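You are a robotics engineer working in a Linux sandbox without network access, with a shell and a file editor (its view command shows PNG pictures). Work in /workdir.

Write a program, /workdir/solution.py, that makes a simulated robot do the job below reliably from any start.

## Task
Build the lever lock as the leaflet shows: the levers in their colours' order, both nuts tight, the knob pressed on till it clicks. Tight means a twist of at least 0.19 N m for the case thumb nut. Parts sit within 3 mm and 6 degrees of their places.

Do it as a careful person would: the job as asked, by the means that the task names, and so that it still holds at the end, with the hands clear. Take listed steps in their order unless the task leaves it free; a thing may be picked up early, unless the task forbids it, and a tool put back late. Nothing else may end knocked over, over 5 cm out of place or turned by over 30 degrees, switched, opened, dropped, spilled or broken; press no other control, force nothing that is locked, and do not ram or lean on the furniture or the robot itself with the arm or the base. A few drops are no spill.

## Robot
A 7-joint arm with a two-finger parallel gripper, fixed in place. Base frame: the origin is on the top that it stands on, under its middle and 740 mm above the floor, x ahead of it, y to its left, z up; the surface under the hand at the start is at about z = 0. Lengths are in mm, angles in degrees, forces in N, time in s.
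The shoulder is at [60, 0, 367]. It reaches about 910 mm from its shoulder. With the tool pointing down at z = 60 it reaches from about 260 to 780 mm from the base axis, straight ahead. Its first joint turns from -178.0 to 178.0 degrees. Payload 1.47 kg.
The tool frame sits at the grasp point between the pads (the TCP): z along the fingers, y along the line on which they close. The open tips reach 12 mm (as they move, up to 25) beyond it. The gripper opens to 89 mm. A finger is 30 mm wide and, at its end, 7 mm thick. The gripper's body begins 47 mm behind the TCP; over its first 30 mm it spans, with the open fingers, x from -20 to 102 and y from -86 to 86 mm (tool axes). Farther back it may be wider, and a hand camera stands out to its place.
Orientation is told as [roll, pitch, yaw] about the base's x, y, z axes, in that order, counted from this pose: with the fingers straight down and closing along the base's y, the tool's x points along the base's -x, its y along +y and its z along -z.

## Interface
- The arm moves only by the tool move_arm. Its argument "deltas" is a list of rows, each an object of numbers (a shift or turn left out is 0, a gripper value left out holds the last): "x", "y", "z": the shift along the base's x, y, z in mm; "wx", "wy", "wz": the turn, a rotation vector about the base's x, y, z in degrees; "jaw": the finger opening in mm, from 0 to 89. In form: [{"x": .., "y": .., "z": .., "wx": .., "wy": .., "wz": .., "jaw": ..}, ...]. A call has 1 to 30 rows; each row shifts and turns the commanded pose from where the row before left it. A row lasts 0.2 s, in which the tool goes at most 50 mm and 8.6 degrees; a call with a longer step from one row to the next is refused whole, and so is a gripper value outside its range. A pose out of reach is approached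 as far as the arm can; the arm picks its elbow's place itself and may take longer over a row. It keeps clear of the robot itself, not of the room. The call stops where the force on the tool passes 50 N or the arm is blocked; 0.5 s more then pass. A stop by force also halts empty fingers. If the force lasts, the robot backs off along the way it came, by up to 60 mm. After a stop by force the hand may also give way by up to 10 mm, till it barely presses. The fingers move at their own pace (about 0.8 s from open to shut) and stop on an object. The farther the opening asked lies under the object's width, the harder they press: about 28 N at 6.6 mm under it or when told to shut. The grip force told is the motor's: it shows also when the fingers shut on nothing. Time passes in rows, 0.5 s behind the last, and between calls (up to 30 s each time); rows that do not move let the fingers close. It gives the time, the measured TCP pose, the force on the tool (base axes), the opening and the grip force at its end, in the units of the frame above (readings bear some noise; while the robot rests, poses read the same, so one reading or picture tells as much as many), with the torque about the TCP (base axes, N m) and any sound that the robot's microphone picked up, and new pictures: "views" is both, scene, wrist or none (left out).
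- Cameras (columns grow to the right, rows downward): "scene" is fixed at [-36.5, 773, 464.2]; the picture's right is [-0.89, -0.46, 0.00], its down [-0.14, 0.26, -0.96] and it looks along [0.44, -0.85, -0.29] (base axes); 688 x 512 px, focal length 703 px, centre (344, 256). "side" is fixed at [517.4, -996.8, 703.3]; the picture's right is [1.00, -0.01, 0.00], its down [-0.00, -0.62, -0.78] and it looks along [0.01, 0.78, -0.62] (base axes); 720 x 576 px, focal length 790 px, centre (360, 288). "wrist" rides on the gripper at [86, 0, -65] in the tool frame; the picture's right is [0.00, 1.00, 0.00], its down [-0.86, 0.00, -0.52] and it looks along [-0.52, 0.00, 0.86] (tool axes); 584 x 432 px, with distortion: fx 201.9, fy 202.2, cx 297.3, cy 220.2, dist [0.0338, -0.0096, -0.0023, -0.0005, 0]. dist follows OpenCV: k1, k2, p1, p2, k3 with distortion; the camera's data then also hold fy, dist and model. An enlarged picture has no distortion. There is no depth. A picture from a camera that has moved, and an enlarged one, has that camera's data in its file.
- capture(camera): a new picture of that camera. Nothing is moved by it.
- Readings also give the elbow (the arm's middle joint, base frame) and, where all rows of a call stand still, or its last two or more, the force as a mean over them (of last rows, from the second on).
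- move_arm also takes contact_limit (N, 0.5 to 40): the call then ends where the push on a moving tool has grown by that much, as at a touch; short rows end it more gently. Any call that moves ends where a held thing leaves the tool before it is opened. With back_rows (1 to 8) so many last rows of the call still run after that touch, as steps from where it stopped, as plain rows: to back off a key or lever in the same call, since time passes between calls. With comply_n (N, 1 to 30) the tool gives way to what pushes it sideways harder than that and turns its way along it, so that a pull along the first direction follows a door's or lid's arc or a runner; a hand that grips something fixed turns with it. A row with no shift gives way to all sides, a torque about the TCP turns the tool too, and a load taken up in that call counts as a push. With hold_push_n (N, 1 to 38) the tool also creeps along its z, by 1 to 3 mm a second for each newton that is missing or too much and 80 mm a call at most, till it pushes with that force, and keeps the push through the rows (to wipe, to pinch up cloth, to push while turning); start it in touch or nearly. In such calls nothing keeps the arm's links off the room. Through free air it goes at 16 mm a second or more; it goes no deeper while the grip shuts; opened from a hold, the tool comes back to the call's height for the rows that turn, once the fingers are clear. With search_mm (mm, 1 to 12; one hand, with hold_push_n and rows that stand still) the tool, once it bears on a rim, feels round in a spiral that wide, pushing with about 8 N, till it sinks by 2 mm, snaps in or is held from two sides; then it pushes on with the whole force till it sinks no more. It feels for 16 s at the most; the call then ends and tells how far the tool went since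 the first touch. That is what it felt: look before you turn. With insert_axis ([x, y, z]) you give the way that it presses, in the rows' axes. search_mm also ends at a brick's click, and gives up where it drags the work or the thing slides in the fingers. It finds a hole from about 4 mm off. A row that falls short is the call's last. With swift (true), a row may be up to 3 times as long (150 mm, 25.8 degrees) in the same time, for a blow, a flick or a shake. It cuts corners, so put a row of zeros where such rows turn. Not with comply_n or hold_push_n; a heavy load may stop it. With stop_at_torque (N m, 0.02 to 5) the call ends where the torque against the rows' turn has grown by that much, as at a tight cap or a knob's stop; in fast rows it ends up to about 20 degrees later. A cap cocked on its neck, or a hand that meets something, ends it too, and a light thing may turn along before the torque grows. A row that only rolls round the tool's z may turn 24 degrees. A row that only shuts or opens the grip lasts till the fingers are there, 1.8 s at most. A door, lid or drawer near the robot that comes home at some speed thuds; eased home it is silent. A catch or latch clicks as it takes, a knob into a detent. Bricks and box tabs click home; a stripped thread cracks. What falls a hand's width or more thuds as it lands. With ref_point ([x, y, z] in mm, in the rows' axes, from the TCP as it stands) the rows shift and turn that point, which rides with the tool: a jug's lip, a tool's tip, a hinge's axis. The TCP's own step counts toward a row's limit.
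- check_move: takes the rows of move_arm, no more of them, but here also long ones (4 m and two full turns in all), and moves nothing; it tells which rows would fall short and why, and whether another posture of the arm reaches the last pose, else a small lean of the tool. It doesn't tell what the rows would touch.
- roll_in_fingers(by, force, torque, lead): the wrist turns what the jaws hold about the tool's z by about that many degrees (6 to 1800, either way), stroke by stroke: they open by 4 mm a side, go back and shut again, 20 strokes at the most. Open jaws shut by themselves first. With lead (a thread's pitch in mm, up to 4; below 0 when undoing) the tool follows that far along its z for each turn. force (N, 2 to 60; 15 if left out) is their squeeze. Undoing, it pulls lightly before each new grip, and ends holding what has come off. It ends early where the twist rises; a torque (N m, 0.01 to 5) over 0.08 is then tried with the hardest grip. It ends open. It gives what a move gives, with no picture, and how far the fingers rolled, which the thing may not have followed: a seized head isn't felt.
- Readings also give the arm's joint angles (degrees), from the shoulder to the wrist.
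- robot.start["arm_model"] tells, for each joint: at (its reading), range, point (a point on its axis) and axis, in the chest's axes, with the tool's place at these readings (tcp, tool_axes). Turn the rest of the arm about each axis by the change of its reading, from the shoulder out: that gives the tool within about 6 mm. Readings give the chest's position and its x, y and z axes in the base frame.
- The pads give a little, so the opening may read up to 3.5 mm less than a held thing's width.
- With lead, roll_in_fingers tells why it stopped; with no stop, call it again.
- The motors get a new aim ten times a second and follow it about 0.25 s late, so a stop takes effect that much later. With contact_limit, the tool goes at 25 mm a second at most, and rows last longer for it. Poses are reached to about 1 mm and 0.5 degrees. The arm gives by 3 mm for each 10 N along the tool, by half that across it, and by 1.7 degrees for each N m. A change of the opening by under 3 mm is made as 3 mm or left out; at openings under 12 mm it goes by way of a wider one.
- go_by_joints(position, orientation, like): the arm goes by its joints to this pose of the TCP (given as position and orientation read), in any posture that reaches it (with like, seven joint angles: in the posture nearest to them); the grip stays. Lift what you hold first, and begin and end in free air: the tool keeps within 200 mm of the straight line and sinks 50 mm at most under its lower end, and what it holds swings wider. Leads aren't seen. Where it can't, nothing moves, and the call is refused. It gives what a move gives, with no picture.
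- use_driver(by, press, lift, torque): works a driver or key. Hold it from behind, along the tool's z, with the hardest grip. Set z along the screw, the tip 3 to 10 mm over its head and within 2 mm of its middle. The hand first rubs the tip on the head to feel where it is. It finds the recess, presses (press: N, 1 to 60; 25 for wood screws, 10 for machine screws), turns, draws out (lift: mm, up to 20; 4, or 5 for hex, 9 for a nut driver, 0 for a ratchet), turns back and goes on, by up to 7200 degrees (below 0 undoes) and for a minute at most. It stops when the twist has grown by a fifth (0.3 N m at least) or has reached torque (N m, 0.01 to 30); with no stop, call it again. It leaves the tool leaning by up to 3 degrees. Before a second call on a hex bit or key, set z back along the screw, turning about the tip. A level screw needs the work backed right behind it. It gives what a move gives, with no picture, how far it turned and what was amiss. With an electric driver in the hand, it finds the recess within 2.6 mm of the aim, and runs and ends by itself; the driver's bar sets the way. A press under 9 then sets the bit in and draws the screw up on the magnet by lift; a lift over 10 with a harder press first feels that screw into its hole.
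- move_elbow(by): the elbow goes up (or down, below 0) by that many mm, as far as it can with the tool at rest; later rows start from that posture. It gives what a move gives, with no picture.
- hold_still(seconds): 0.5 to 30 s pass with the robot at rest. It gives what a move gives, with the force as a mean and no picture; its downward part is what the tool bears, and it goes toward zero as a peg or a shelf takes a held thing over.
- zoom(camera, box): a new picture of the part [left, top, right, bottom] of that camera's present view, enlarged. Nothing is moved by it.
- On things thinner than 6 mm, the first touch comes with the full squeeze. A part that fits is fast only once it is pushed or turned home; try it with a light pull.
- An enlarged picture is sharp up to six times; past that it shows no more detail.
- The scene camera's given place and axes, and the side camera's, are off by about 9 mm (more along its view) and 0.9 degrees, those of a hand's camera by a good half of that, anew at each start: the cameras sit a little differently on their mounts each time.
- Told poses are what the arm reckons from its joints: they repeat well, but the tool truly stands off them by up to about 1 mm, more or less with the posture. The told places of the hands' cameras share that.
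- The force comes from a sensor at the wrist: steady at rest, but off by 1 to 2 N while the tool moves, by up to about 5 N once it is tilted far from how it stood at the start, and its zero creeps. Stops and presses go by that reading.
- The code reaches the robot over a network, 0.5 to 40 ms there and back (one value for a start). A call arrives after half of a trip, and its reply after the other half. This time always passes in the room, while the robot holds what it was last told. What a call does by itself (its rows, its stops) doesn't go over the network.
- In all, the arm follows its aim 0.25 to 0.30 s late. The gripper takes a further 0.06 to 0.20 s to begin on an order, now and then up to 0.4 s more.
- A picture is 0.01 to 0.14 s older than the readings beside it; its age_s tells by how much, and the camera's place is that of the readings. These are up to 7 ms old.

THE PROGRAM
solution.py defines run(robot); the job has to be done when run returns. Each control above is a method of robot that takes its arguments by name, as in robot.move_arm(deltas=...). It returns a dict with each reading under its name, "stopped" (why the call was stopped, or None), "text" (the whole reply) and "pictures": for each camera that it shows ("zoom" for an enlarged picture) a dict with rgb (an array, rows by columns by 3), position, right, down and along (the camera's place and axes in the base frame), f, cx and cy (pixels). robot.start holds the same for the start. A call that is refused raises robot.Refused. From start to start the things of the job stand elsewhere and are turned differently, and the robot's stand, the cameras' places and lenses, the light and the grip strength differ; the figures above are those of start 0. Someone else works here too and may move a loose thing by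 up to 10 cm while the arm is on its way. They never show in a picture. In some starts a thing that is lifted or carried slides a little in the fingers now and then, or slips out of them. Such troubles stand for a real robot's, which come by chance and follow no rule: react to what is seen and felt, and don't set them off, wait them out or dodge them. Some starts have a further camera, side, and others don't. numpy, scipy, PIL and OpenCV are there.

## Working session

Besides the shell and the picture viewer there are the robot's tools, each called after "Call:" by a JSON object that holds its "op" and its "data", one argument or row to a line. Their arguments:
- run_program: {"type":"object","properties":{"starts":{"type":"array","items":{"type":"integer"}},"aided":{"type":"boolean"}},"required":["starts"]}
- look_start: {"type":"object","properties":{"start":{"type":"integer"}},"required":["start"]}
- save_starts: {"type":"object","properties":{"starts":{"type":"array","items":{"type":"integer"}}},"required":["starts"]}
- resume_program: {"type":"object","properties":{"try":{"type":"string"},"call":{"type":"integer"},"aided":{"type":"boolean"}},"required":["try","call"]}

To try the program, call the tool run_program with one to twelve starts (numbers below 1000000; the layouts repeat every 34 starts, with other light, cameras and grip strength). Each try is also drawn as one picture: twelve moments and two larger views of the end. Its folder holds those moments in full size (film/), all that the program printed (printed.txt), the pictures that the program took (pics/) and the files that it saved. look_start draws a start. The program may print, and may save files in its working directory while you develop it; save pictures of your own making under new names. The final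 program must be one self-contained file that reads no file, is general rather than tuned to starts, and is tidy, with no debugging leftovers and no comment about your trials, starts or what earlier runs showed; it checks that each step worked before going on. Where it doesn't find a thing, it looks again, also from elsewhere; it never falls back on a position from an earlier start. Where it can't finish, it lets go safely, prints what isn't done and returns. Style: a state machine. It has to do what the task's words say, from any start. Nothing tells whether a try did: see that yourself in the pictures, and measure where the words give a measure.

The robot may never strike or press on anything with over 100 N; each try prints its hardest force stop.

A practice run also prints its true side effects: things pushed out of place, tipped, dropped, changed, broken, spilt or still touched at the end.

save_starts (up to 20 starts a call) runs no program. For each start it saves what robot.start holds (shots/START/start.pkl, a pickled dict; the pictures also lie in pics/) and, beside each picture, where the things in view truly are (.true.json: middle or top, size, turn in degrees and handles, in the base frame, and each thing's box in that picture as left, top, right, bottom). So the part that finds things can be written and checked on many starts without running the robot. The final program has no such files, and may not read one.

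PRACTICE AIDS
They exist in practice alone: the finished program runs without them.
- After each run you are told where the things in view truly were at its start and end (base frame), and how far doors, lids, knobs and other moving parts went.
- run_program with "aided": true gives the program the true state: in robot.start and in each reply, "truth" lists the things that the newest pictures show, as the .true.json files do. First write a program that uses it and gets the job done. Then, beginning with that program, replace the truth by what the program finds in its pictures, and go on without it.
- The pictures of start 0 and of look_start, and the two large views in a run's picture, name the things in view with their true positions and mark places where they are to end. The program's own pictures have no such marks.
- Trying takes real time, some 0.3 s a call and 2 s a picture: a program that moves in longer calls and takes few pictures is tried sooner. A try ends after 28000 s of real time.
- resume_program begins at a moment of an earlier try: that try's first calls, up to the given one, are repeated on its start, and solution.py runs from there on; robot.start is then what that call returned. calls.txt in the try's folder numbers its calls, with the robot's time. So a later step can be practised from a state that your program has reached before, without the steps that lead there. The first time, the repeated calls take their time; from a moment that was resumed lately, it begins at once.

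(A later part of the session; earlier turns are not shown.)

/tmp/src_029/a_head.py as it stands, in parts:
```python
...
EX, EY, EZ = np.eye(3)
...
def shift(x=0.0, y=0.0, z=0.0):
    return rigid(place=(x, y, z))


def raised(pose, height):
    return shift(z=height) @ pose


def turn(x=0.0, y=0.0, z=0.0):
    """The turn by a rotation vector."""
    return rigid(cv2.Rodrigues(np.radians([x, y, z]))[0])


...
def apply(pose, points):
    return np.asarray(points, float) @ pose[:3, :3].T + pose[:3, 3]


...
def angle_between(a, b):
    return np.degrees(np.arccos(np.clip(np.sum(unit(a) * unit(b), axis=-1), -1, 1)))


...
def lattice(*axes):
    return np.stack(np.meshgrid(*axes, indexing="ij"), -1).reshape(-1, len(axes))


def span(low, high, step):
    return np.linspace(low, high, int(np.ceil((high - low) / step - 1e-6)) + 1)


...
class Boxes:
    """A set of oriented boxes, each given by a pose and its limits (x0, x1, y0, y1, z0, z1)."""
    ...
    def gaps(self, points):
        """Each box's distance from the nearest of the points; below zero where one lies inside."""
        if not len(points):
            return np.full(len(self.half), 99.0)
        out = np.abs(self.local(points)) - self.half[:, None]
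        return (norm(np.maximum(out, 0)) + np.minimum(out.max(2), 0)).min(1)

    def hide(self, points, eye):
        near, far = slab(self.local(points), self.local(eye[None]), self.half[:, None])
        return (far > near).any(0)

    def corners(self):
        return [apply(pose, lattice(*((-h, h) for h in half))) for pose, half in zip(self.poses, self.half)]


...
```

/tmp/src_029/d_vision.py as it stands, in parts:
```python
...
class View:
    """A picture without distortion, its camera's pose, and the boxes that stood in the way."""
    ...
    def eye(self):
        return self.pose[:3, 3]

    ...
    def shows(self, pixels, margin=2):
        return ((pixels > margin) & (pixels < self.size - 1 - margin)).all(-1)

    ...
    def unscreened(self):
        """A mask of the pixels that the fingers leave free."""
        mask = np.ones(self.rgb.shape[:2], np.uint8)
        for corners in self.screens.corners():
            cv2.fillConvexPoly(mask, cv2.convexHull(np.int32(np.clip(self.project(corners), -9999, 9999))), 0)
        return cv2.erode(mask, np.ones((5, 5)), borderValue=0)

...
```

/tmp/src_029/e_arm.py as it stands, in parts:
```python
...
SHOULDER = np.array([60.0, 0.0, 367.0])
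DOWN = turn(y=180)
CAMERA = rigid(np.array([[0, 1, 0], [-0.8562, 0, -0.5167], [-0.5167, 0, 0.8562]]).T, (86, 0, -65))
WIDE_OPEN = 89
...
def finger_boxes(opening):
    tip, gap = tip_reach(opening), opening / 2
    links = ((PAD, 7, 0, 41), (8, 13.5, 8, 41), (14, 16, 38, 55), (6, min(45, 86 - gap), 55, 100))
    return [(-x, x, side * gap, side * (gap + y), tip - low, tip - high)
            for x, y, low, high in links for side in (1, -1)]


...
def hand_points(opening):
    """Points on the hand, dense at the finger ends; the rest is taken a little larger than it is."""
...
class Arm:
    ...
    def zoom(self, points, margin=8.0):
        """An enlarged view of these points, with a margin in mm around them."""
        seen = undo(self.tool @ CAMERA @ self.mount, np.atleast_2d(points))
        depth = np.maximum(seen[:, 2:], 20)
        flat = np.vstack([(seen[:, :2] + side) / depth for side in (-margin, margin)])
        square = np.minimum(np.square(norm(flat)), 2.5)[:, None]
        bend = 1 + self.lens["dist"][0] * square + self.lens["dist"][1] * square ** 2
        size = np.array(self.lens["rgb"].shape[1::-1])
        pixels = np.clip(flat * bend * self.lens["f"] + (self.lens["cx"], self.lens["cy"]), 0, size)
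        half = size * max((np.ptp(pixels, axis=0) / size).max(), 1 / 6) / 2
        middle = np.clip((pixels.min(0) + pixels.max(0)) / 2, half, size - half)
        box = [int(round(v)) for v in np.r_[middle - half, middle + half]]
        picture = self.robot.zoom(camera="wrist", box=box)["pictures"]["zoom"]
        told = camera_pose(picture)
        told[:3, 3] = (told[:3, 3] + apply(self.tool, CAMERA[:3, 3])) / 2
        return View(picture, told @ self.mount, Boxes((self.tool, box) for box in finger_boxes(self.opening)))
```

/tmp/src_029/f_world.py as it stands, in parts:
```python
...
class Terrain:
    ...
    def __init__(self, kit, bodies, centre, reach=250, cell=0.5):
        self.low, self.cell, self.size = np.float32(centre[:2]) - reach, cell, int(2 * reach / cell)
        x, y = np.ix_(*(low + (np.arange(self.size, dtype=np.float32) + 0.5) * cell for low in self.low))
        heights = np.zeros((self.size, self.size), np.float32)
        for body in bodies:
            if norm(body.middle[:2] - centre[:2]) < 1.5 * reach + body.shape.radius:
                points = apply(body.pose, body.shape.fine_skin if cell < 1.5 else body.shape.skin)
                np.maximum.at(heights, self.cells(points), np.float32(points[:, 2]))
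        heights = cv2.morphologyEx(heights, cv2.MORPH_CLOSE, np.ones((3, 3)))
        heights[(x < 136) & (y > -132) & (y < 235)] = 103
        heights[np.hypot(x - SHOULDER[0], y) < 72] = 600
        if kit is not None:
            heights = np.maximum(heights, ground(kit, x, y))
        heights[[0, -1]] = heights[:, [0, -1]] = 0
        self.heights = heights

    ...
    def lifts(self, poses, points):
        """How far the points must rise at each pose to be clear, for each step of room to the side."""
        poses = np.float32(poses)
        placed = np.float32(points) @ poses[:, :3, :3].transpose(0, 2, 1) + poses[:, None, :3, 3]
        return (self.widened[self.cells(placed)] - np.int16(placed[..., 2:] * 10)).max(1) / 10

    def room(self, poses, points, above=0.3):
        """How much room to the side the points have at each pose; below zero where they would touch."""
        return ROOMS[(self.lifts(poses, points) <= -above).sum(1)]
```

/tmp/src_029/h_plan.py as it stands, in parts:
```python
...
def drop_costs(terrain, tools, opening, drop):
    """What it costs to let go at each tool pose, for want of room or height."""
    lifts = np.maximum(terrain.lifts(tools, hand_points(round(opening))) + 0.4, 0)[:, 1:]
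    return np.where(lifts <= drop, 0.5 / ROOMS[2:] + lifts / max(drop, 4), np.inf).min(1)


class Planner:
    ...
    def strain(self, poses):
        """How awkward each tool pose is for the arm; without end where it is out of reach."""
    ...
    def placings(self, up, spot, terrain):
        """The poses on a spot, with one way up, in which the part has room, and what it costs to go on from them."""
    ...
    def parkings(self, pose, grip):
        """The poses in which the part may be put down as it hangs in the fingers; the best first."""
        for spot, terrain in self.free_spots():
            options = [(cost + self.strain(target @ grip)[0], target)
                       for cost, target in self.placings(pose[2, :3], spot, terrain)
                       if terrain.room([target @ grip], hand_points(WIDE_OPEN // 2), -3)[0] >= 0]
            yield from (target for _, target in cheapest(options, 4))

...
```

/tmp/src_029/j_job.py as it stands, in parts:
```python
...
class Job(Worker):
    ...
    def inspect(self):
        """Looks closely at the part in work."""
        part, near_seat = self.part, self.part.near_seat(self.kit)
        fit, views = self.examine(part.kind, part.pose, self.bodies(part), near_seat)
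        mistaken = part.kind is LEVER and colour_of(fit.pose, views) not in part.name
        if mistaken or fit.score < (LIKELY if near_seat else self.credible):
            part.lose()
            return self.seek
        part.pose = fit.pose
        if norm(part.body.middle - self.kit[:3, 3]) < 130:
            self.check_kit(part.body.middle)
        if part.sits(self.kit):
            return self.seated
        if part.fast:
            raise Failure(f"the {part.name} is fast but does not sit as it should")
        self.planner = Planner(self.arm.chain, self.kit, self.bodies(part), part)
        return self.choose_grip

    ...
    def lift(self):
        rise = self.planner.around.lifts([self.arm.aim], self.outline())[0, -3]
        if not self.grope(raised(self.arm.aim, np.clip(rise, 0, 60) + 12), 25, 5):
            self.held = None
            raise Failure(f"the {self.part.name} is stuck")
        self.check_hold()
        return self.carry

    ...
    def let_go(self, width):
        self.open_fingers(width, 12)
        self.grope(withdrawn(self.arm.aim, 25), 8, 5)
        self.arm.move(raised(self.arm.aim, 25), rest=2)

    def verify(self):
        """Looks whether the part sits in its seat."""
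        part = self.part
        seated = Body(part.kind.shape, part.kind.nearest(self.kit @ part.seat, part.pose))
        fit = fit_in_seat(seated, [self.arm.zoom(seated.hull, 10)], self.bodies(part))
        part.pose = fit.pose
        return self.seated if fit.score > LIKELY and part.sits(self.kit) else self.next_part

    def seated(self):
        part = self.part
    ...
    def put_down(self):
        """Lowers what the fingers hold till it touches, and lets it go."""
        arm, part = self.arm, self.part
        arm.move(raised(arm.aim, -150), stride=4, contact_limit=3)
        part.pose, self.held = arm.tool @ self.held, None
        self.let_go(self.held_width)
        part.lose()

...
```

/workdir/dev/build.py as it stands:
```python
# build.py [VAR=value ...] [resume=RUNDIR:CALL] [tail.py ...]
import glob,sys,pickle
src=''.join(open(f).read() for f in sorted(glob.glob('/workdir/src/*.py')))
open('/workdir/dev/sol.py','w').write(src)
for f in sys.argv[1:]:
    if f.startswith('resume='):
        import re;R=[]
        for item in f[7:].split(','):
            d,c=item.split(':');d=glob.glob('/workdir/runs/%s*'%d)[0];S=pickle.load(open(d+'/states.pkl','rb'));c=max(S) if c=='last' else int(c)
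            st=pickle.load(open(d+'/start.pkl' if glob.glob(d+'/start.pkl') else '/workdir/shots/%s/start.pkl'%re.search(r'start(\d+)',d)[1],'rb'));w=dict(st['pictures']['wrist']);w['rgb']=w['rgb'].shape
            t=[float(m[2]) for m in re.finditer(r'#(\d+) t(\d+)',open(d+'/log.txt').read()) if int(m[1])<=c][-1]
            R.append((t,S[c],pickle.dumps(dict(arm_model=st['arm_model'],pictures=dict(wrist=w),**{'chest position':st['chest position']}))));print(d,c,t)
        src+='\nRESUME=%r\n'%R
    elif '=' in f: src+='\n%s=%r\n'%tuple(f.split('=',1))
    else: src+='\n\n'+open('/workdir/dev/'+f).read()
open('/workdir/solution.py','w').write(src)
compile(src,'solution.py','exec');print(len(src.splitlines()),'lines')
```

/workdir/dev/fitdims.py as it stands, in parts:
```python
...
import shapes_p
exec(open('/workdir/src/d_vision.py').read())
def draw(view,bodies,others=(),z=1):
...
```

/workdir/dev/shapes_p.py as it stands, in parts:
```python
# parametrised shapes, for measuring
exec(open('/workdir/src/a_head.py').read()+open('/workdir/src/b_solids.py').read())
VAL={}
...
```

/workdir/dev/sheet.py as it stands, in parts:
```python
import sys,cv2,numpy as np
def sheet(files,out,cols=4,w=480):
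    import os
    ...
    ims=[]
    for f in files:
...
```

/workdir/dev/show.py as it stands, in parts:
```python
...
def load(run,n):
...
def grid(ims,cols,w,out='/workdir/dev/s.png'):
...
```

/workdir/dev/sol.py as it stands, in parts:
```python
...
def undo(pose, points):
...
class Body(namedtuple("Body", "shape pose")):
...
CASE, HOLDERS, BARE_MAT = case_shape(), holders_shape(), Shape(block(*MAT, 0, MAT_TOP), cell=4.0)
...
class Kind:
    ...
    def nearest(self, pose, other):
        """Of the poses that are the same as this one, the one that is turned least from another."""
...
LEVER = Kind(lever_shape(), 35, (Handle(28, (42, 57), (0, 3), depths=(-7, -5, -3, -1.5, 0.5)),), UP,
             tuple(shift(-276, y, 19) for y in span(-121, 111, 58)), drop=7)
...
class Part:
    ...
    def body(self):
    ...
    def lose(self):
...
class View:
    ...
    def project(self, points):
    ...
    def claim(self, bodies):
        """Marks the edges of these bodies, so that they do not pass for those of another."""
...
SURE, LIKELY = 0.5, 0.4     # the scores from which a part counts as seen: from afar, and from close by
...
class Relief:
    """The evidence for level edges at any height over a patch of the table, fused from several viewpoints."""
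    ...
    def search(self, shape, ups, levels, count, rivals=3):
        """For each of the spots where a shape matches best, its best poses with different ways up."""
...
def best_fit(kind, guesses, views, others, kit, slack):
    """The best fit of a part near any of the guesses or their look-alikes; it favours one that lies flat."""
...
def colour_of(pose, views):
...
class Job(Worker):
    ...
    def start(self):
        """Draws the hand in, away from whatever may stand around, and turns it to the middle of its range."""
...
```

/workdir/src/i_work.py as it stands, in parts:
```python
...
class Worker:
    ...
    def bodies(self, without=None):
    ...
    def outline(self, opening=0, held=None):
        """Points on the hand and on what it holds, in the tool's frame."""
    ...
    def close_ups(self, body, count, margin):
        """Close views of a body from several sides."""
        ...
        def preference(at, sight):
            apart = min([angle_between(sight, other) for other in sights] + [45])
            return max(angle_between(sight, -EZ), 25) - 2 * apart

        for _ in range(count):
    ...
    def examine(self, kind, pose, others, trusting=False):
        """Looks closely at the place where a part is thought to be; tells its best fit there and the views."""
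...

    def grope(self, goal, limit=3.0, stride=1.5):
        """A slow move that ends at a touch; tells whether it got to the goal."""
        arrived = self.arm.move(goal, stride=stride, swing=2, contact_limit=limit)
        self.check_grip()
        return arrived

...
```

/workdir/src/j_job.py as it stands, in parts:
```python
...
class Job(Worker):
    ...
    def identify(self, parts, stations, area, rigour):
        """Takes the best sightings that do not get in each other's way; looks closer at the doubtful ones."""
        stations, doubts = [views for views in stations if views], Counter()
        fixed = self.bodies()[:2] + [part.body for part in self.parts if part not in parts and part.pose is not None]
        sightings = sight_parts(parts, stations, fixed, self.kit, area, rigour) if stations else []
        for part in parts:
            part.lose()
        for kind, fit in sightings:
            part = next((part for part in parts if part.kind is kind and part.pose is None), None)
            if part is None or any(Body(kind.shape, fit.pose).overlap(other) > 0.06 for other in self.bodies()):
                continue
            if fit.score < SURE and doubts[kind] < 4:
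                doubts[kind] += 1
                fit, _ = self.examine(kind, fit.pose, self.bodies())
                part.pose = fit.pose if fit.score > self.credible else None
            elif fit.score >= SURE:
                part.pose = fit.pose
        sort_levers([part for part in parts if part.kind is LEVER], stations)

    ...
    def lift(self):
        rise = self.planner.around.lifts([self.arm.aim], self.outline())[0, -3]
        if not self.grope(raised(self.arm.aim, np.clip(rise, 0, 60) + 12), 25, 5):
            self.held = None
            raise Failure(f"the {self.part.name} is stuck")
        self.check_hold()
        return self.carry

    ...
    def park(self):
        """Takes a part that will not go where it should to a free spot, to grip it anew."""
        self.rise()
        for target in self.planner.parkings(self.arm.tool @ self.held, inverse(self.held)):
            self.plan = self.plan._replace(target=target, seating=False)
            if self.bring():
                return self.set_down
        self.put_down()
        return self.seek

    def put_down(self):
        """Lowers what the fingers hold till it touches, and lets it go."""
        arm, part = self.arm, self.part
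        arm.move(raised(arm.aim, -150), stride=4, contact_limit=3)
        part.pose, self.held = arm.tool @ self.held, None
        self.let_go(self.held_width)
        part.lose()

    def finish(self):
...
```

View /workdir/dev/s2.png

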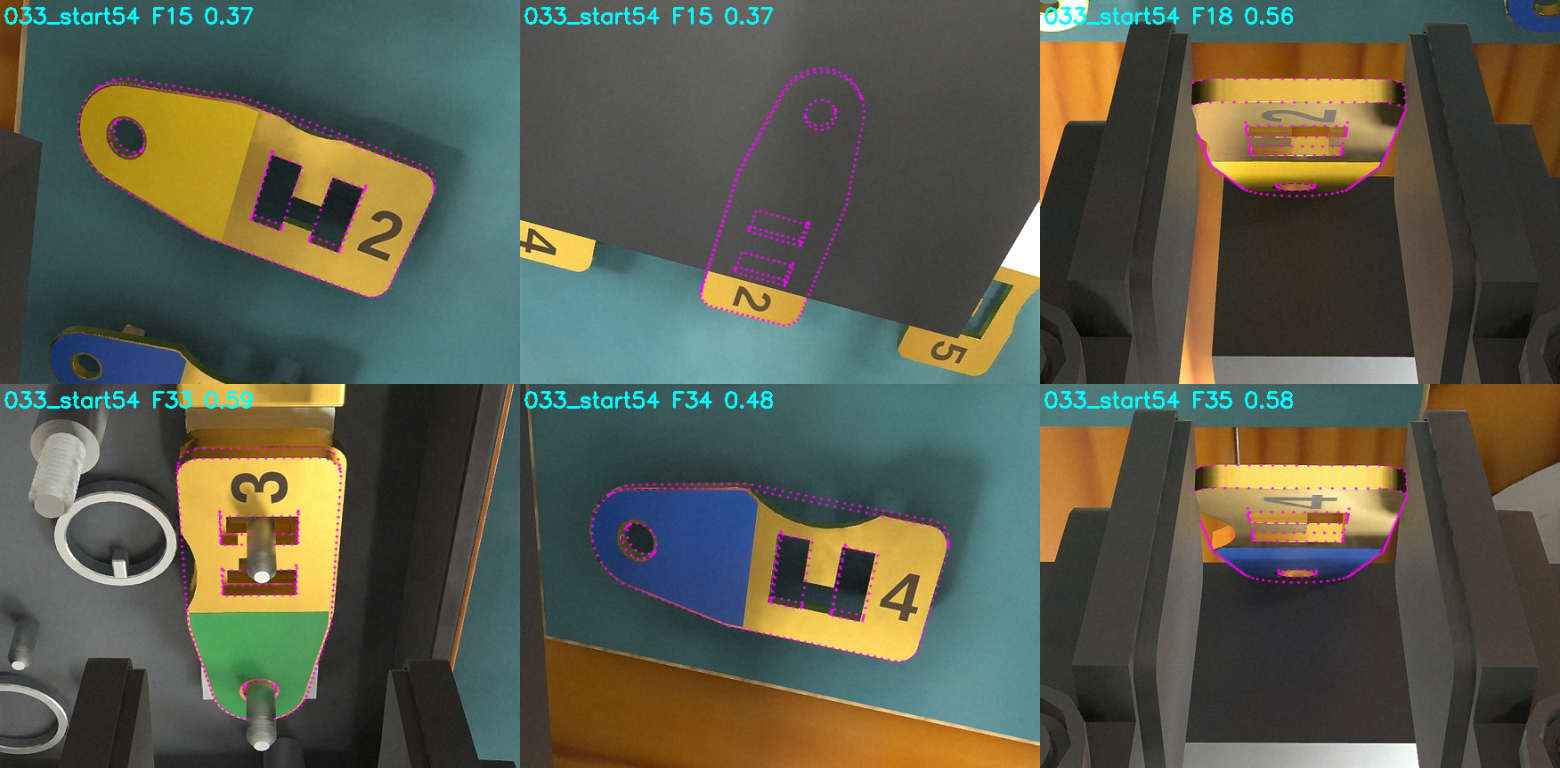

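View /workdir/runs/033_start54/film/00_0s.png

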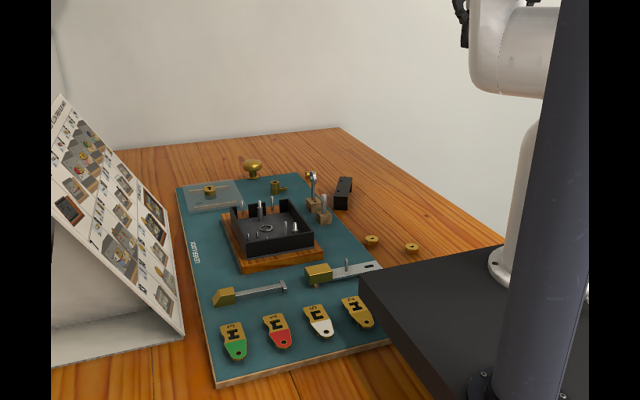

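```bash
cd /workdir; grep -n "== approach yellow" runs/033_start54/log.txt; dev/L 033_start54 205 270 150
```

```text
229:== approach yellow lever call 230 real 351 mem 353
#205 t250 n7 d[-53.3 -35.8 0.7] -> [-237.4 -57.7 104.2] F[0.6 0.2 -0.1] M[-0.02 0.11 -0.01] w88.7 j[57 -9 5 175 3 14 -140] 
miss [0.0 0.4 0.4]
F16 best_fit yellow lever score 0.40 seen 534 moved [-1.0 0.2 0.4 -0.1 0.1 -0.4] at [-251.5 -61.9 20.9] tilt 0.1
== seek yellow lever call 206 real 320 mem 353
#208 t252 n8 d[7.6 80.8 132.0] -> [-229.3 23.1 236.1] F[0.5 0.2 -0.2] M[-0.03 0.09 -0.01] w88.7 j[61 -23 6 156 3 48 -142] 
miss [0.0 0.3 0.2]
#214 t255 n7 d[-41.7 -113.5 -0.0] -> [-271.2 -89.9 235.6] F[0.5 0.6 0.1] M[-0.09 0.08 0.0] w88.7 j[62 -59 3 175 3 64 -145] 
miss [0.4 0.6 -0.3]
#220 t257 n8 d[123.2 5.1 0.1] -> [-147.8 -85.9 235.8] F[0.5 0.0 -0.2] M[-0.01 0.09 -0.01] w88.7 j[45 -33 -5 162 -3 50 -138] 
miss [0.4 -0.2 0.0]
V2
sight yellow lever 0.55@-250,112 0.54@-250,-61 0.49@-250,-4 0.45@-250,-61 0.31@-250,-120 0.28@-225,-62
== next_part yellow lever call 224 real 342 mem 353
== inspect yellow lever call 224 real 342 mem 353
#226 t273 n8 d[-36.2 63.2 -132.2] -> [-184.4 -22.0 103.9] F[-0.1 -0.1 -0.4] M[0.0 0.0 -0.01] w88.7 j[54 8 2 150 -3 38 -139] 
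miss [-0.3 0.4 0.3]
#229 t275 n7 d[-53.2 -35.8 0.7] -> [-237.0 -58.0 104.8] F[0.6 0.3 -0.2] M[-0.04 0.1 0.0] w88.7 j[57 -10 4 175 4 14 -140] 
miss [0.6 -0.1 0.4]
F17 best_fit yellow lever score 0.40 seen 535 moved [-0.7 0.1 -0.3 0.0 0.1 0.2] at [-251.5 -61.8 20.9] tilt 0.1
== choose_grip yellow lever call 230 real 351 mem 353
== approach yellow lever call 230 real 351 mem 353
plan seat cost 3.4 w28/36 tip [51.0 0.0 -0.3] pick r243 roll 56 lean 8,5  end r459 roll 31 lean 5,8 tilt 0
#232 t284 n30 d[15.8 -3.7 -11.6] -> [-222.5 -61.0 93.3] F[0.2 0.0 -0.1] M[-0.01 0.05 0.0] w36.7 j[28 -2 28 168 26 21 24] 
#233 t285 n4 d[0.5 -0.1 -7.2] -> [-223.0 -60.8 85.6] F[0.5 0.3 -0.1] M[-0.05 0.09 0.01] w36.7 
miss [-1.8 1.1 -0.2]
== pick yellow lever call 234 real 356 mem 356
#235 t286 n5 d[1.5 -1.1 -16.9] c=4 -> [-220.8 -61.9 69.4] F[0.6 0.2 -0.2] M[-0.02 0.1 0.0] w36.7 
miss [0.2 0.3 0.7]
#236 t289 n12 d[-0.1 -0.1 -25.3] c=3 -> [-220.8 -62.1 43.5] F[0.1 0.5 -0.2] M[-0.06 0.03 0.01] w36.7 j[29 15 24 167 20 6 33] 
miss [0.2 0.1 -0.2]
#237 t291 n1 d[0.0 0.0 0.0] -> [-220.8 -62.0 43.6] F[0.2 0.6 0.2] M[-0.06 0.03 0.01] w27.9 
== lift yellow lever call 237 real 359 mem 356
#238 t294 n16 d[0.0 0.0 72.0] c=25 -> [-220.9 -62.1 115.9] F[0.4 0.1 -0.9] M[-0.01 0.04 -0.01] w27.9 j[27 -10 29 169 28 28 30] 
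miss [-0.0 0.1 0.2]
F18 fit_in_hand yellow lever score 0.56 seen 133 moved [4.2 -0.5 11.0 0.1 22.9 -0.5] at [-249.0 -61.6 81.4] tilt 23.3
== carry yellow lever call 239 real 366 mem 356
#241 t299 n16 d[265.2 38.8 -1.0] -> [44.8 -24.9 114.6] F[0.0 0.6 -1.2] M[-0.07 0.07 0.04] w27.9 j[11 41 17 97 3 73 25] 
miss [0.4 -0.4 0.1]
== insert yellow lever call 241 real 372 mem 356
F19 fit_in_hand yellow lever score 0.65 seen 126 moved [1.6 0.1 2.8 0.0 6.1 0.1] at [5.2 -24.4 90.8] tilt 6.1
#243 t302 n7 d[2.4 0.2 -26.8] c=4 -> [46.6 -24.9 88.0] F[0.4 0.6 -1.1] M[-0.07 0.11 0.05] w27.9 j[11 50 16 89 3 78 24] 
miss [-0.3 -0.5 0.3]
F20 fit_in_hand yellow lever score 0.63 seen 127 moved [0.2 0.0 0.1 -0.1 0.0 -0.1] at [4.9 -24.6 68.2] tilt 0.3
!! FAILURE the yellow lever has slid too far in the fingers
== recover yellow lever call 244 real 377 mem 356
== park yellow lever call 244 real 377 mem 356
#245 t303 n2 d[0.0 0.0 4.1] c=25 -> [47.0 -24.6 92.2] F[-0.3 0.5 -1.4] M[-0.05 0.07 0.04] w27.9 
miss [0.2 -0.0 0.3]
#246 t305 n30 d[0.0 0.0 -118.4] c=3 -> [46.0 -24.6 82.7] F[-0.4 0.3 -1.0] M[-0.04 0.12 0.06] w27.9 j[11 50 16 88 4 78 24] stopped in row 4: TOUCH; the
#247 t306 n1 d[0.0 0.0 0.0] -> [46.1 -27.7 82.5] F[-4.0 -5.5 2.2] M[0.0 0.13 0.13] w35.4 
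#248 t308 n6 d[0.0 0.0 25.0] c=8 -> [47.5 -24.8 107.7] F[-0.1 0.5 -1.1] M[-0.05 0.1 0.03] w36.0 j[11 48 16 89 4 81 24] 
miss [1.5 -0.2 -0.0]
#249 t309 n3 d[0.0 0.0 25.0] -> [46.8 -24.4 133.4] F[0.0 0.6 -0.9] M[-0.06 0.1 0.04] w36.0 
miss [-0.3 0.3 0.7]
== seek yellow lever call 249 real 386 mem 356
#251 t313 n10 d[-139.8 36.6 102.5] -> [-92.3 12.4 235.6] F[0.4 0.2 -0.2] M[-0.02 0.08 0.0] w88.7 j[21 -10 26 143 6 46 44] 
miss [0.4 -0.3 -0.1]
#257 t315 n7 d[62.6 -94.2 0.0] -> [-30.0 -81.7 235.4] F[0.3 0.3 -0.2] M[-0.04 0.06 0.0] w88.7 j[12 -11 17 145 5 46 45] 
miss [0.4 0.1 -0.3]
#263 t317 n7 d[59.2 100.2 0.0] -> [29.0 18.2 235.1] F[0.3 -0.4 -0.1] M[0.06 0.06 0.0] w88.7 j[15 8 22 123 -4 49 51] 
miss [-0.4 0.1 -0.5]
V3
sight yellow lever 0.39@26,67 0.35@5,-24 0.29@-28,71
#269 t329 n7 d[-39.0 71.8 -97.7] -> [-9.7 89.8 137.7] F[-0.4 -0.2 -0.4] M[0.03 -0.02 0.0] w88.7 j[26 33 22 105 -12 60 58] 
miss [-0.1 -0.2 -0.1]
```

```bash
cd /workdir/dev; cat util.py; cat > pl.py <<'E'
from show import *
ims=[]
for run,n,k in (('033_start54',15,1),('033_start58',34,1),('033_start58',36,0),('033_start54',18,0),('033_start58',36,1),('033_start54',15,0)):
    name,b,fit,views,others,fr,kit=load(run,n);v=views[k];im=v.rgb[...,::-1].copy()
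    X,Y0,Y1=134,-130,230
    for z,c in((101,(255,0,255)),(64,(0,255,255))):
        P=np.vstack([np.linspace((X,Y0,z),(X,Y1,z),200),np.linspace((X,Y0,z),(-60,Y0,z),100),np.linspace((X,Y1,z),(-60,Y1,z),100)])
        P=P[undo(v.pose,P)[:,2]>10]
        for p in v.project(P): cv2.circle(im,tuple(np.int32(np.clip(p,-9999,9999)).tolist()),2,c,-1)
    ims.append(im)
grid(ims,3,520)
E
python3 pl.py
```

```text
import pickle,glob,cv2,time,sys
from sol import *
from sheet import sheet
from truths import truth
def unpack(p): return View(dict(rgb=cv2.imdecode(p[0],1),f=p[1],cx=p[2][0]+.5,cy=p[2][1]+.5),p[3],Boxes(p[4]))
def last(s,f='survey.pkl'): return sorted(glob.glob(f'/workdir/runs/*_start{s}/{f}'))[-1]
def survey(s):
    d=pickle.load(open(last(s),'rb'))
    return d[0],[[unpack(p) for p in st] for st in d[2] if st],{k:[unpack(p) for p in v] for k,v in (d[3] if len(d)>3 else {}).items()}
def draw(view,bodies=(),others=(),z=1,text=''):
    im=cv2.resize(view.rgb[...,::-1],None,fx=z,fy=z,interpolation=cv2.INTER_CUBIC)
    for b in bodies:
        _,w,px,n=view.contour(b,others)
        for q in px: cv2.circle(im,tuple(int(v) for v in (q+.5)*z*16-8),int(14*z),(255,0,255),-1,cv2.LINE_AA,4)
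    cv2.putText(im,text,(4,26),0,.8,(255,255,0),2)
    return im
```

View /workdir/dev/s.png

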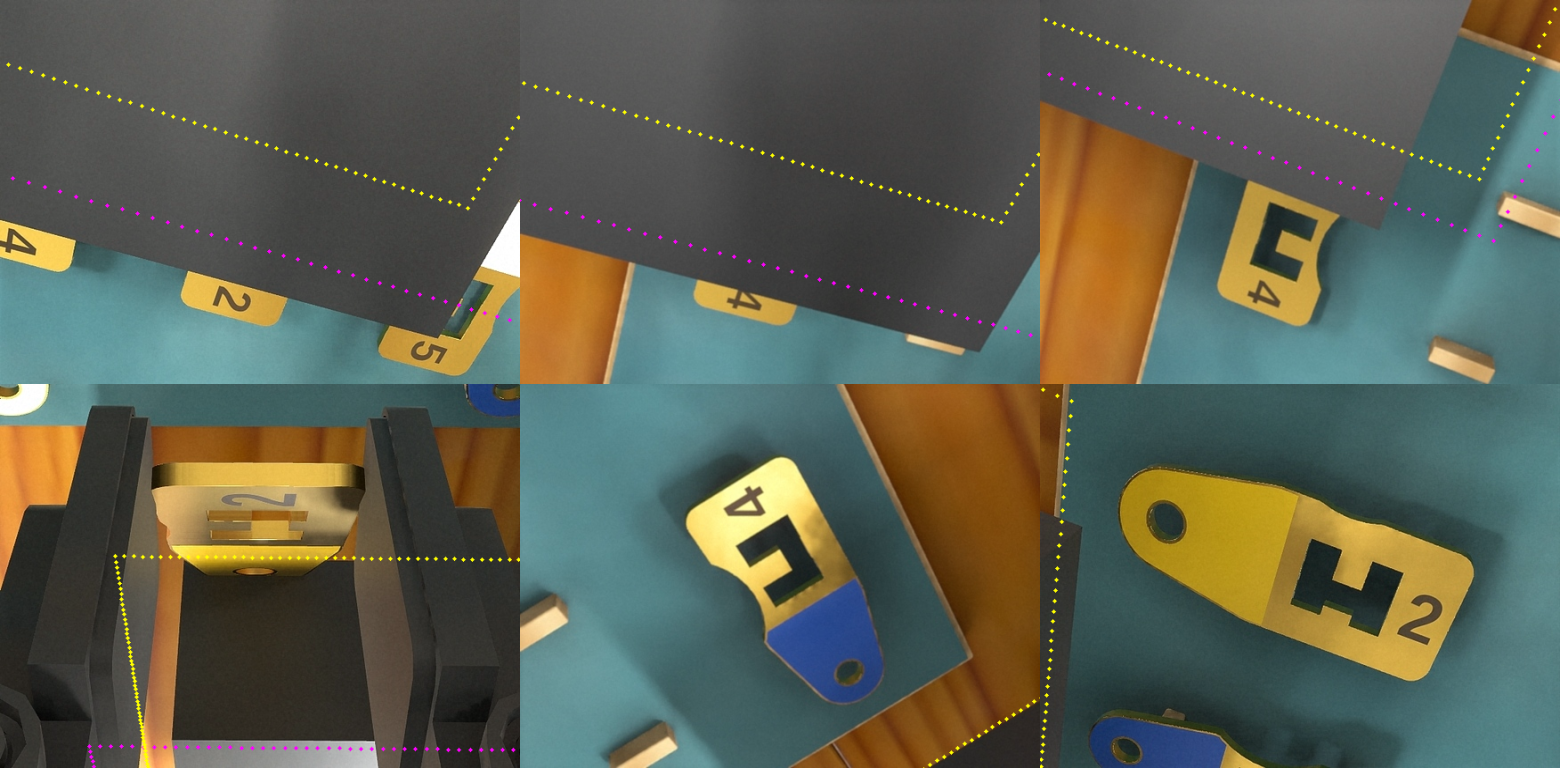

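```bash
cd /workdir/dev; cat > pl2.py <<'E'
from show import *
obs=(('033_start54',15,1,(438,338)),('033_start58',34,1,(460,352)),('033_start58',36,0,(340,228)),('033_start54',18,0,(173,357)))
V=[(load(r,n)[3][k],np.array(p)*584/520) for r,n,k,p in obs]
r=least_squares(lambda x:np.concatenate([v.project(x[None])[0]-p*v.size[0]/584 for v,p in V]),(134,220,101));print(r.x,r.fun.round(1))
v=V[3][0];p=np.array((181,178))*v.size[0]/520
print(least_squares(lambda x:v.project(np.array([[r.x[0],x[0],x[1]]]))[0]-p,(220,64)).x)
v=load('033_start54',15)[3][0];print(v.project(np.array([r.x]))*520/v.size[0])
import json
for s in (0,5,20,24): 
    st=pickle.load(open(f'/workdir/shots/{s}/start.pkl','rb'));print(s,st['chest position'],st['arm_model']['point'][0])
E
python3 pl2.py
```

```text
[137.77924765 216.53395844 101.48491415] [ 2.8 -6.1 -5.1 -0.6 -1.9  4.9 -4.8  3.3]
[216.665242    67.22784507]
[[-84.01014324 236.70146892]]
0 [-0.1, -0.1, 367.1] [60.0, 0.0, 0.0]
5 [0.3, -0.0, 367.2] [60.0, 0.0, 0.0]
20 [0.0, -0.1, 367.1] [60.0, 0.0, 0.0]
24 [0.0, -0.0, 366.9] [60.0, 0.0, 0.0]
```

```bash
cd /workdir; cat dev/E; dev/E <<'E'
sub('src/a_head.py','''    def corners(self):
        return [apply(pose, lattice(*((-h, h) for h in half))) for pose, half in zip(self.poses, self.half)]
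''','''    def fillings(self):
        """Points spread through each box."""
        return [apply(pose, lattice(*(span(-h, h, 15) for h in half))) for pose, half in zip(self.poses, self.half)]
''')
sub('src/d_vision.py','''        """A mask of the pixels that the fingers leave free."""
        mask = np.ones(self.rgb.shape[:2], np.uint8)
        for corners in self.screens.corners():
            cv2.fillConvexPoly(mask, cv2.convexHull(np.int32(np.clip(self.project(corners), -9999, 9999))), 0)
''','''        """A mask of the pixels that the fingers and the robot's stand leave free."""
        mask = np.ones(self.rgb.shape[:2], np.uint8)
        for pixels in map(self.project, self.screens.fillings()):
            if self.shows(pixels, -9999).any():
                cv2.fillConvexPoly(mask, cv2.convexHull(np.int32(pixels[self.shows(pixels, -9999)])), 0)
''')
sub('src/e_arm.py','''DOWN = turn(y=180)
''','''STAND_FRONT, STAND_SIDES, STAND_TOP = 138, (-135, 217), 102     # the plate that bears the arm and overhangs the table
STAND = Boxes([(np.eye(4), (-200, STAND_FRONT, *STAND_SIDES, 67, STAND_TOP))])
DOWN = turn(y=180)
''','''        return View(picture, told @ self.mount, Boxes((self.tool, box) for box in finger_boxes(self.opening)))
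''','''        fingers = Boxes((self.tool, box) for box in finger_boxes(self.opening))
        return View(picture, told @ self.mount, fingers + STAND)
''')
sub('src/f_world.py','''        heights[(x < 136) & (y > -132) & (y < 235)] = 103
''','''        heights[(x < STAND_FRONT + 1) & (y > STAND_SIDES[0] - 3) & (y < STAND_SIDES[1] + 3)] = STAND_TOP + 1
''')
sub('src/i_work.py','''            return max(angle_between(sight, -EZ), 25) - 2 * apart
''','''            hidden = STAND.hide(body.hull, body.middle - 200 * sight).mean()
            return max(angle_between(sight, -EZ), 25) - 2 * apart + 100 * hidden
''')
sub('src/h_plan.py','''            options = [(cost + self.strain(target @ grip)[0], target)
                       for cost, target in self.placings(pose[2, :3], spot, terrain)
                       if terrain.room([target @ grip], hand_points(WIDE_OPEN // 2), -3)[0] >= 0]
''','''            options = [(cost + self.strain(target @ grip)[0] + drop_costs(terrain, [target @ grip], 45, 20)[0], target)
                       for cost, target in self.placings(pose[2, :3], spot, terrain)]
''')
sub('src/j_job.py','''        rise = self.planner.around.lifts([self.arm.aim], self.outline())[0, -3]
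        if not self.grope(raised(self.arm.aim, np.clip(rise, 0, 60) + 12), 25, 5):
            self.held = None
''','''        """Lifts the part clear of what is around it; from under the stand's edge it is drawn out first."""
        way, hull = [self.arm.aim], self.part.body.hull
        if STAND.gaps(lift(hull[:, :2], STAND_TOP))[0] < 4:
            way += [raised(way[0], 6), shift(STAND_FRONT + 6 - hull[:, 0].min(), 0, 6) @ way[0]]
        rise = self.planner.around.lifts(way[-1:], self.outline())[0, -3]
        if not all(self.grope(pose, 25, 5) for pose in way[1:] + [raised(way[-1], np.clip(rise, 0, 60) + 12)]):
            self.held = None
''','''        self.put_down()
        return self.seek
''','''        self.put_down()
        return self.trace_fall
''','''        self.let_go(self.held_width)
        part.lose()
''','''        self.let_go(self.held_width)
''','''            if fit.score < SURE and doubts[kind] < 4:
                doubts[kind] += 1
                fit, _ = self.examine(kind, fit.pose, self.bodies())
                part.pose = fit.pose if fit.score > self.credible else None
            elif fit.score >= SURE:
                part.pose = fit.pose
''','''            if fit.score < SURE and doubts[kind] < 4:
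                doubts[kind] += 1
                part.pose = fit.pose
                self.examine(part)
            elif fit.score >= SURE:
                part.pose = fit.pose
''')
E
grep -n "examine" src/*.py dev/t_*.py
```

```text
#!/bin/bash
# E : runs an edit script from stdin with sub/cut
cd /workdir/dev && (echo "from ed import *"; cat) | python3 -
src/i_work.py:131:    def examine(self, kind, pose, others, trusting=False):
src/j_job.py:104:                self.examine(part)
src/j_job.py:128:        fit, views = self.examine(part.kind, part.pose, self.bodies(part), near_seat)
dev/t_exp.py:14:        f,v=self.examine(self.part.kind,self.part.pose,self.bodies(self.part));print(self.part.name,'at',r1(undo(self.kit,f.pose[:3,3])),round(f.score,2))
```

```bash
cd /workdir; dev/E <<'E'
cut('src/i_work.py','    def examine(self','    def grope(self','''    def examine(self, part, credible):
        """Looks closely at the place where a part is thought to be; tells its pose, if it is there, and the views.

        In its seat a part's edges run close to those of others, so there none of them are claimed.
        """
        kind, body, others, near_seat = part.kind, part.body, self.bodies(part), part.near_seat(self.kit)
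        views = self.close_ups(body, 2, 16)
        if not views:
            return None, views
        for view in () if near_seat else views:
            view.claim([Body(BARE_MAT, self.kit), *others])
        place = undo(self.kit, body.middle)
        relief = Relief([[view] for view in views], place[:2] - 22, place[:2] + 22, self.kit)
        level = max(body.hull[:, 2].min() - self.kit[2, 3], 0)
        guesses = next(relief.search(kind.shape, kind.rests, (level,), 1, len(kind.rests)))
        fit = best_fit(kind, [part.pose] + guesses, views, others, self.kit, 0.2)
        return kind.nearest(fit.pose, part.pose) if fit.score > (LIKELY if near_seat else credible) else None, views

''')
sub('src/j_job.py','''                self.examine(part)
''','''                part.pose, _ = self.examine(part, self.credible)
''','''        part, near_seat = self.part, self.part.near_seat(self.kit)
        fit, views = self.examine(part.kind, part.pose, self.bodies(part), near_seat)
        mistaken = part.kind is LEVER and colour_of(fit.pose, views) not in part.name
        if mistaken or fit.score < (LIKELY if near_seat else self.credible):
            part.lose()
            return self.seek
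        part.pose = fit.pose
''','''        part = self.part
        pose, views = self.examine(part, self.credible)
        if pose is None or (part.kind is LEVER and colour_of(pose, views) not in part.name):
            part.lose()
            return self.seek
        part.pose = pose
''')
E
python3 - <<'E'
import pickle,re
for r in ('033_start54','033_start58'):
    S=pickle.load(open(f'/workdir/runs/{r}/states.pkl','rb'))
    print(r,[(c,sum(d for _,d in pickle.loads(s)[3])) for c,s in S.items()][:12])
E
```

```text
033_start54 [(104, 0), (148, 1), (176, 2), (200, 2), (224, 2), (362, 2), (387, 2), (395, 3), (423, 4), (584, 4), (701, 4), (719, 4)]
033_start58 [(164, 0), (200, 0), (228, 1), (255, 2), (285, 3), (312, 4), (349, 4), (373, 4), (404, 4), (435, 4), (459, 4), (497, 4)]
```

```bash
cd /workdir; python3 dev/build.py "STOP=blue lever" resume=033_start54:176 t_log.py
```

```text
/workdir/runs/033_start54 176 216.0
2356 lines
```

Call:
{"op": "resume_program", "data": {
  "try": "033_start54",
  "call": 176
}}

```text
start 54: the program ran to its end; ended at 336 s after 84 calls; force stops 0; side effects: none; picture: runs/034_start54/film.png
truly, at the start (base frame, mm): dead bolt middle [265.0, 183.0, 31.0], turned 90.0 degrees; red lock lever middle [163.0, 318.0, 21.0], turned 0.0 degrees; yellow lock lever middle [163.0, 202.0, 21.0], turned 0.0 degrees; green lock lever middle [163.0, 376.0, 21.0], turned 0.0 degrees; blue lock lever middle [163.0, 144.0, 21.0], turned 0.0 degrees; white lock lever middle [163.0, 260.0, 21.0], turned 0.0 degrees; key curtain middle [722.0, 84.0, 9.0], turned 0.0 degrees; latch follower middle [635.0, 190.0, 25.0], turned 0.0 degrees; latch bolt middle [265.0, 335.0, 20.0], turned 90.0 degrees; bolt keep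 middle [572.0, 58.0, 16.0], turned 62.0 degrees; clear lock cover middle [652.0, 335.0, 27.0], turned 0.0 degrees; knob spindle middle [460.0, 145.0, 41.0], turned 0.0 degrees; bit key middle [525.0, 145.0, 53.0], turned 0.0 degrees; case thumb nut middle [312.0, 33.0, 7.0], turned -95.0 degrees; case thumb nut middle [364.0, 87.0, 7.0], turned 86.0 degrees; door knob middle [748.0, 224.0, 33.0], turned 117.0 degrees
truly, at the end (base frame, mm): dead bolt middle [442.0, 241.0, 46.0], turned 0.0 degrees; red lock lever middle [419.0, 241.0, 39.0], turned 0.0 degrees; yellow lock lever middle [419.0, 241.0, 41.0], turned 0.0 degrees; green lock lever middle [420.0, 241.0, 44.0], turned 0.0 degrees; blue lock lever middle [420.0, 241.0, 47.0], turned 1.0 degrees; white lock lever middle [163.0, 260.0, 21.0], turned 0.0 degrees; key curtain middle [722.0, 84.0, 9.0], turned 0.0 degrees; latch follower middle [635.0, 190.0, 25.0], turned 0.0 degrees; latch bolt middle [239.0, 350.0, 20.0], turned 90.0 degrees; bolt keep middle [572.0, 58.0, 16.0], turned 62.0 degrees; clear lock cover middle [652.0, 335.0, 27.0], turned 0.0 degrees; knob spindle middle [460.0, 145.0, 41.0], turned 0.0 degrees; bit key middle [525.0, 145.0, 53.0], turned 0.0 degrees; case thumb nut middle [312.0, 33.0, 7.0], turned -95.0 degrees; case thumb nut middle [364.0, 87.0, 7.0], turned 86.0 degrees; door knob middle [748.0, 224.0, 33.0], turned 117.0 degrees
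kit [415.2 265.4 0.0] 0.3
Not done: white lever, follower, curtain, latch bolt, keep, cover, first nut, second nut, spindle, knob, key
```

```bash
cd /workdir; dev/L 034_start54; python3 dev/build.py t_log.py
```

```text
  F0 yellow lever 0.62 seen 547 [-0.6 1.7 0.6 -0.0 0.0 0.2] at [-251.6 -61.6 20.8] tilt 0.1
  plan seat cost 3.4 w28/36 tip [51.0 0.0 -0.3] pick r243 roll 56 lean 8,5  end r459 roll 31 lean 5,8 tilt 0
  F1 hand yellow lever 0.64 seen 182 [-0.2 -0.1 -0.1 0.2 0.2 -0.7] at [-236.5 -62.0 38.7] tilt 0.3
  F2 hand yellow lever 0.73 seen 184 [0.1 0.1 0.0 -0.2 -0.2 -0.3] at [5.3 -24.2 90.2] tilt 0.2
  F3 hand yellow lever 0.73 seen 186 [0.0 0.1 -0.1 -0.1 -0.0 0.1] at [4.8 -23.9 64.7] tilt 0.2
  kit [-0.38 -0.21 0.08] 
  F4 seat yellow lever 0.68 seen 201 [-0.1 -0.2 0.2 0.1 -0.1 -0.0] at [4.9 -24.2 41.7] tilt 0.1
  F5 green lever 0.64 seen 555 [-0.6 1.6 -0.1 -0.0 0.1 -0.1] at [-251.1 112.8 20.5] tilt 0.1
  plan seat cost 2.9 w28/36 tip [51.0 0.0 -0.3] pick r400 roll 70 lean 9,3  end r459 roll 31 lean 5,8 tilt 0
  F6 hand green lever 0.72 seen 185 [-0.3 -0.0 -0.2 0.2 0.1 0.1] at [-251.2 112.5 35.6] tilt 0.2
  F7 hand green lever 0.74 seen 185 [-0.0 0.0 -0.1 0.1 -0.1 0.1] at [5.0 -24.3 90.6] tilt 0.3
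  F8 hand green lever 0.76 seen 182 [-0.0 0.2 -0.1 -0.0 -0.0 0.1] at [5.5 -24.6 64.2] tilt 0.4
  kit [-0.53 -0.19 0.18] 
  F9 seat green lever 0.63 seen 209 [0.0 0.1 0.2 -0.0 0.1 0.2] at [5.0 -23.9 44.7] tilt 0.0
  F10 blue lever 0.53 seen 554 [-0.4 1.1 0.3 -0.1 0.2 0.1] at [-251.6 -120.3 20.5] tilt 0.0
  plan seat cost 3.3 w28/36 tip [48.0 0.0 -1.7] pick r197 roll 46 lean 14,13  end r460 roll 31 lean 10,17 tilt 0
  F11 hand blue lever 0.64 seen 170 [-0.5 0.0 -0.2 0.4 -0.1 0.3] at [-237.2 -120.0 38.5] tilt 0.4
  F12 hand blue lever 0.74 seen 171 [-0.1 0.1 0.0 -0.0 -0.1 -0.0] at [5.3 -24.0 93.9] tilt 0.2
  F13 hand blue lever 0.77 seen 170 [-0.1 0.2 -0.0 0.1 -0.0 0.2] at [4.8 -23.9 64.6] tilt 0.2
  kit [-0.39 0.14 0.36] 
  F14 seat blue lever 0.68 seen 194 [0.3 0.7 0.1 0.1 -0.0 0.6] at [5.3 -23.3 47.6] tilt 0.1
== finish blue lever call 259 real 159 mem 309
2352 lines
```

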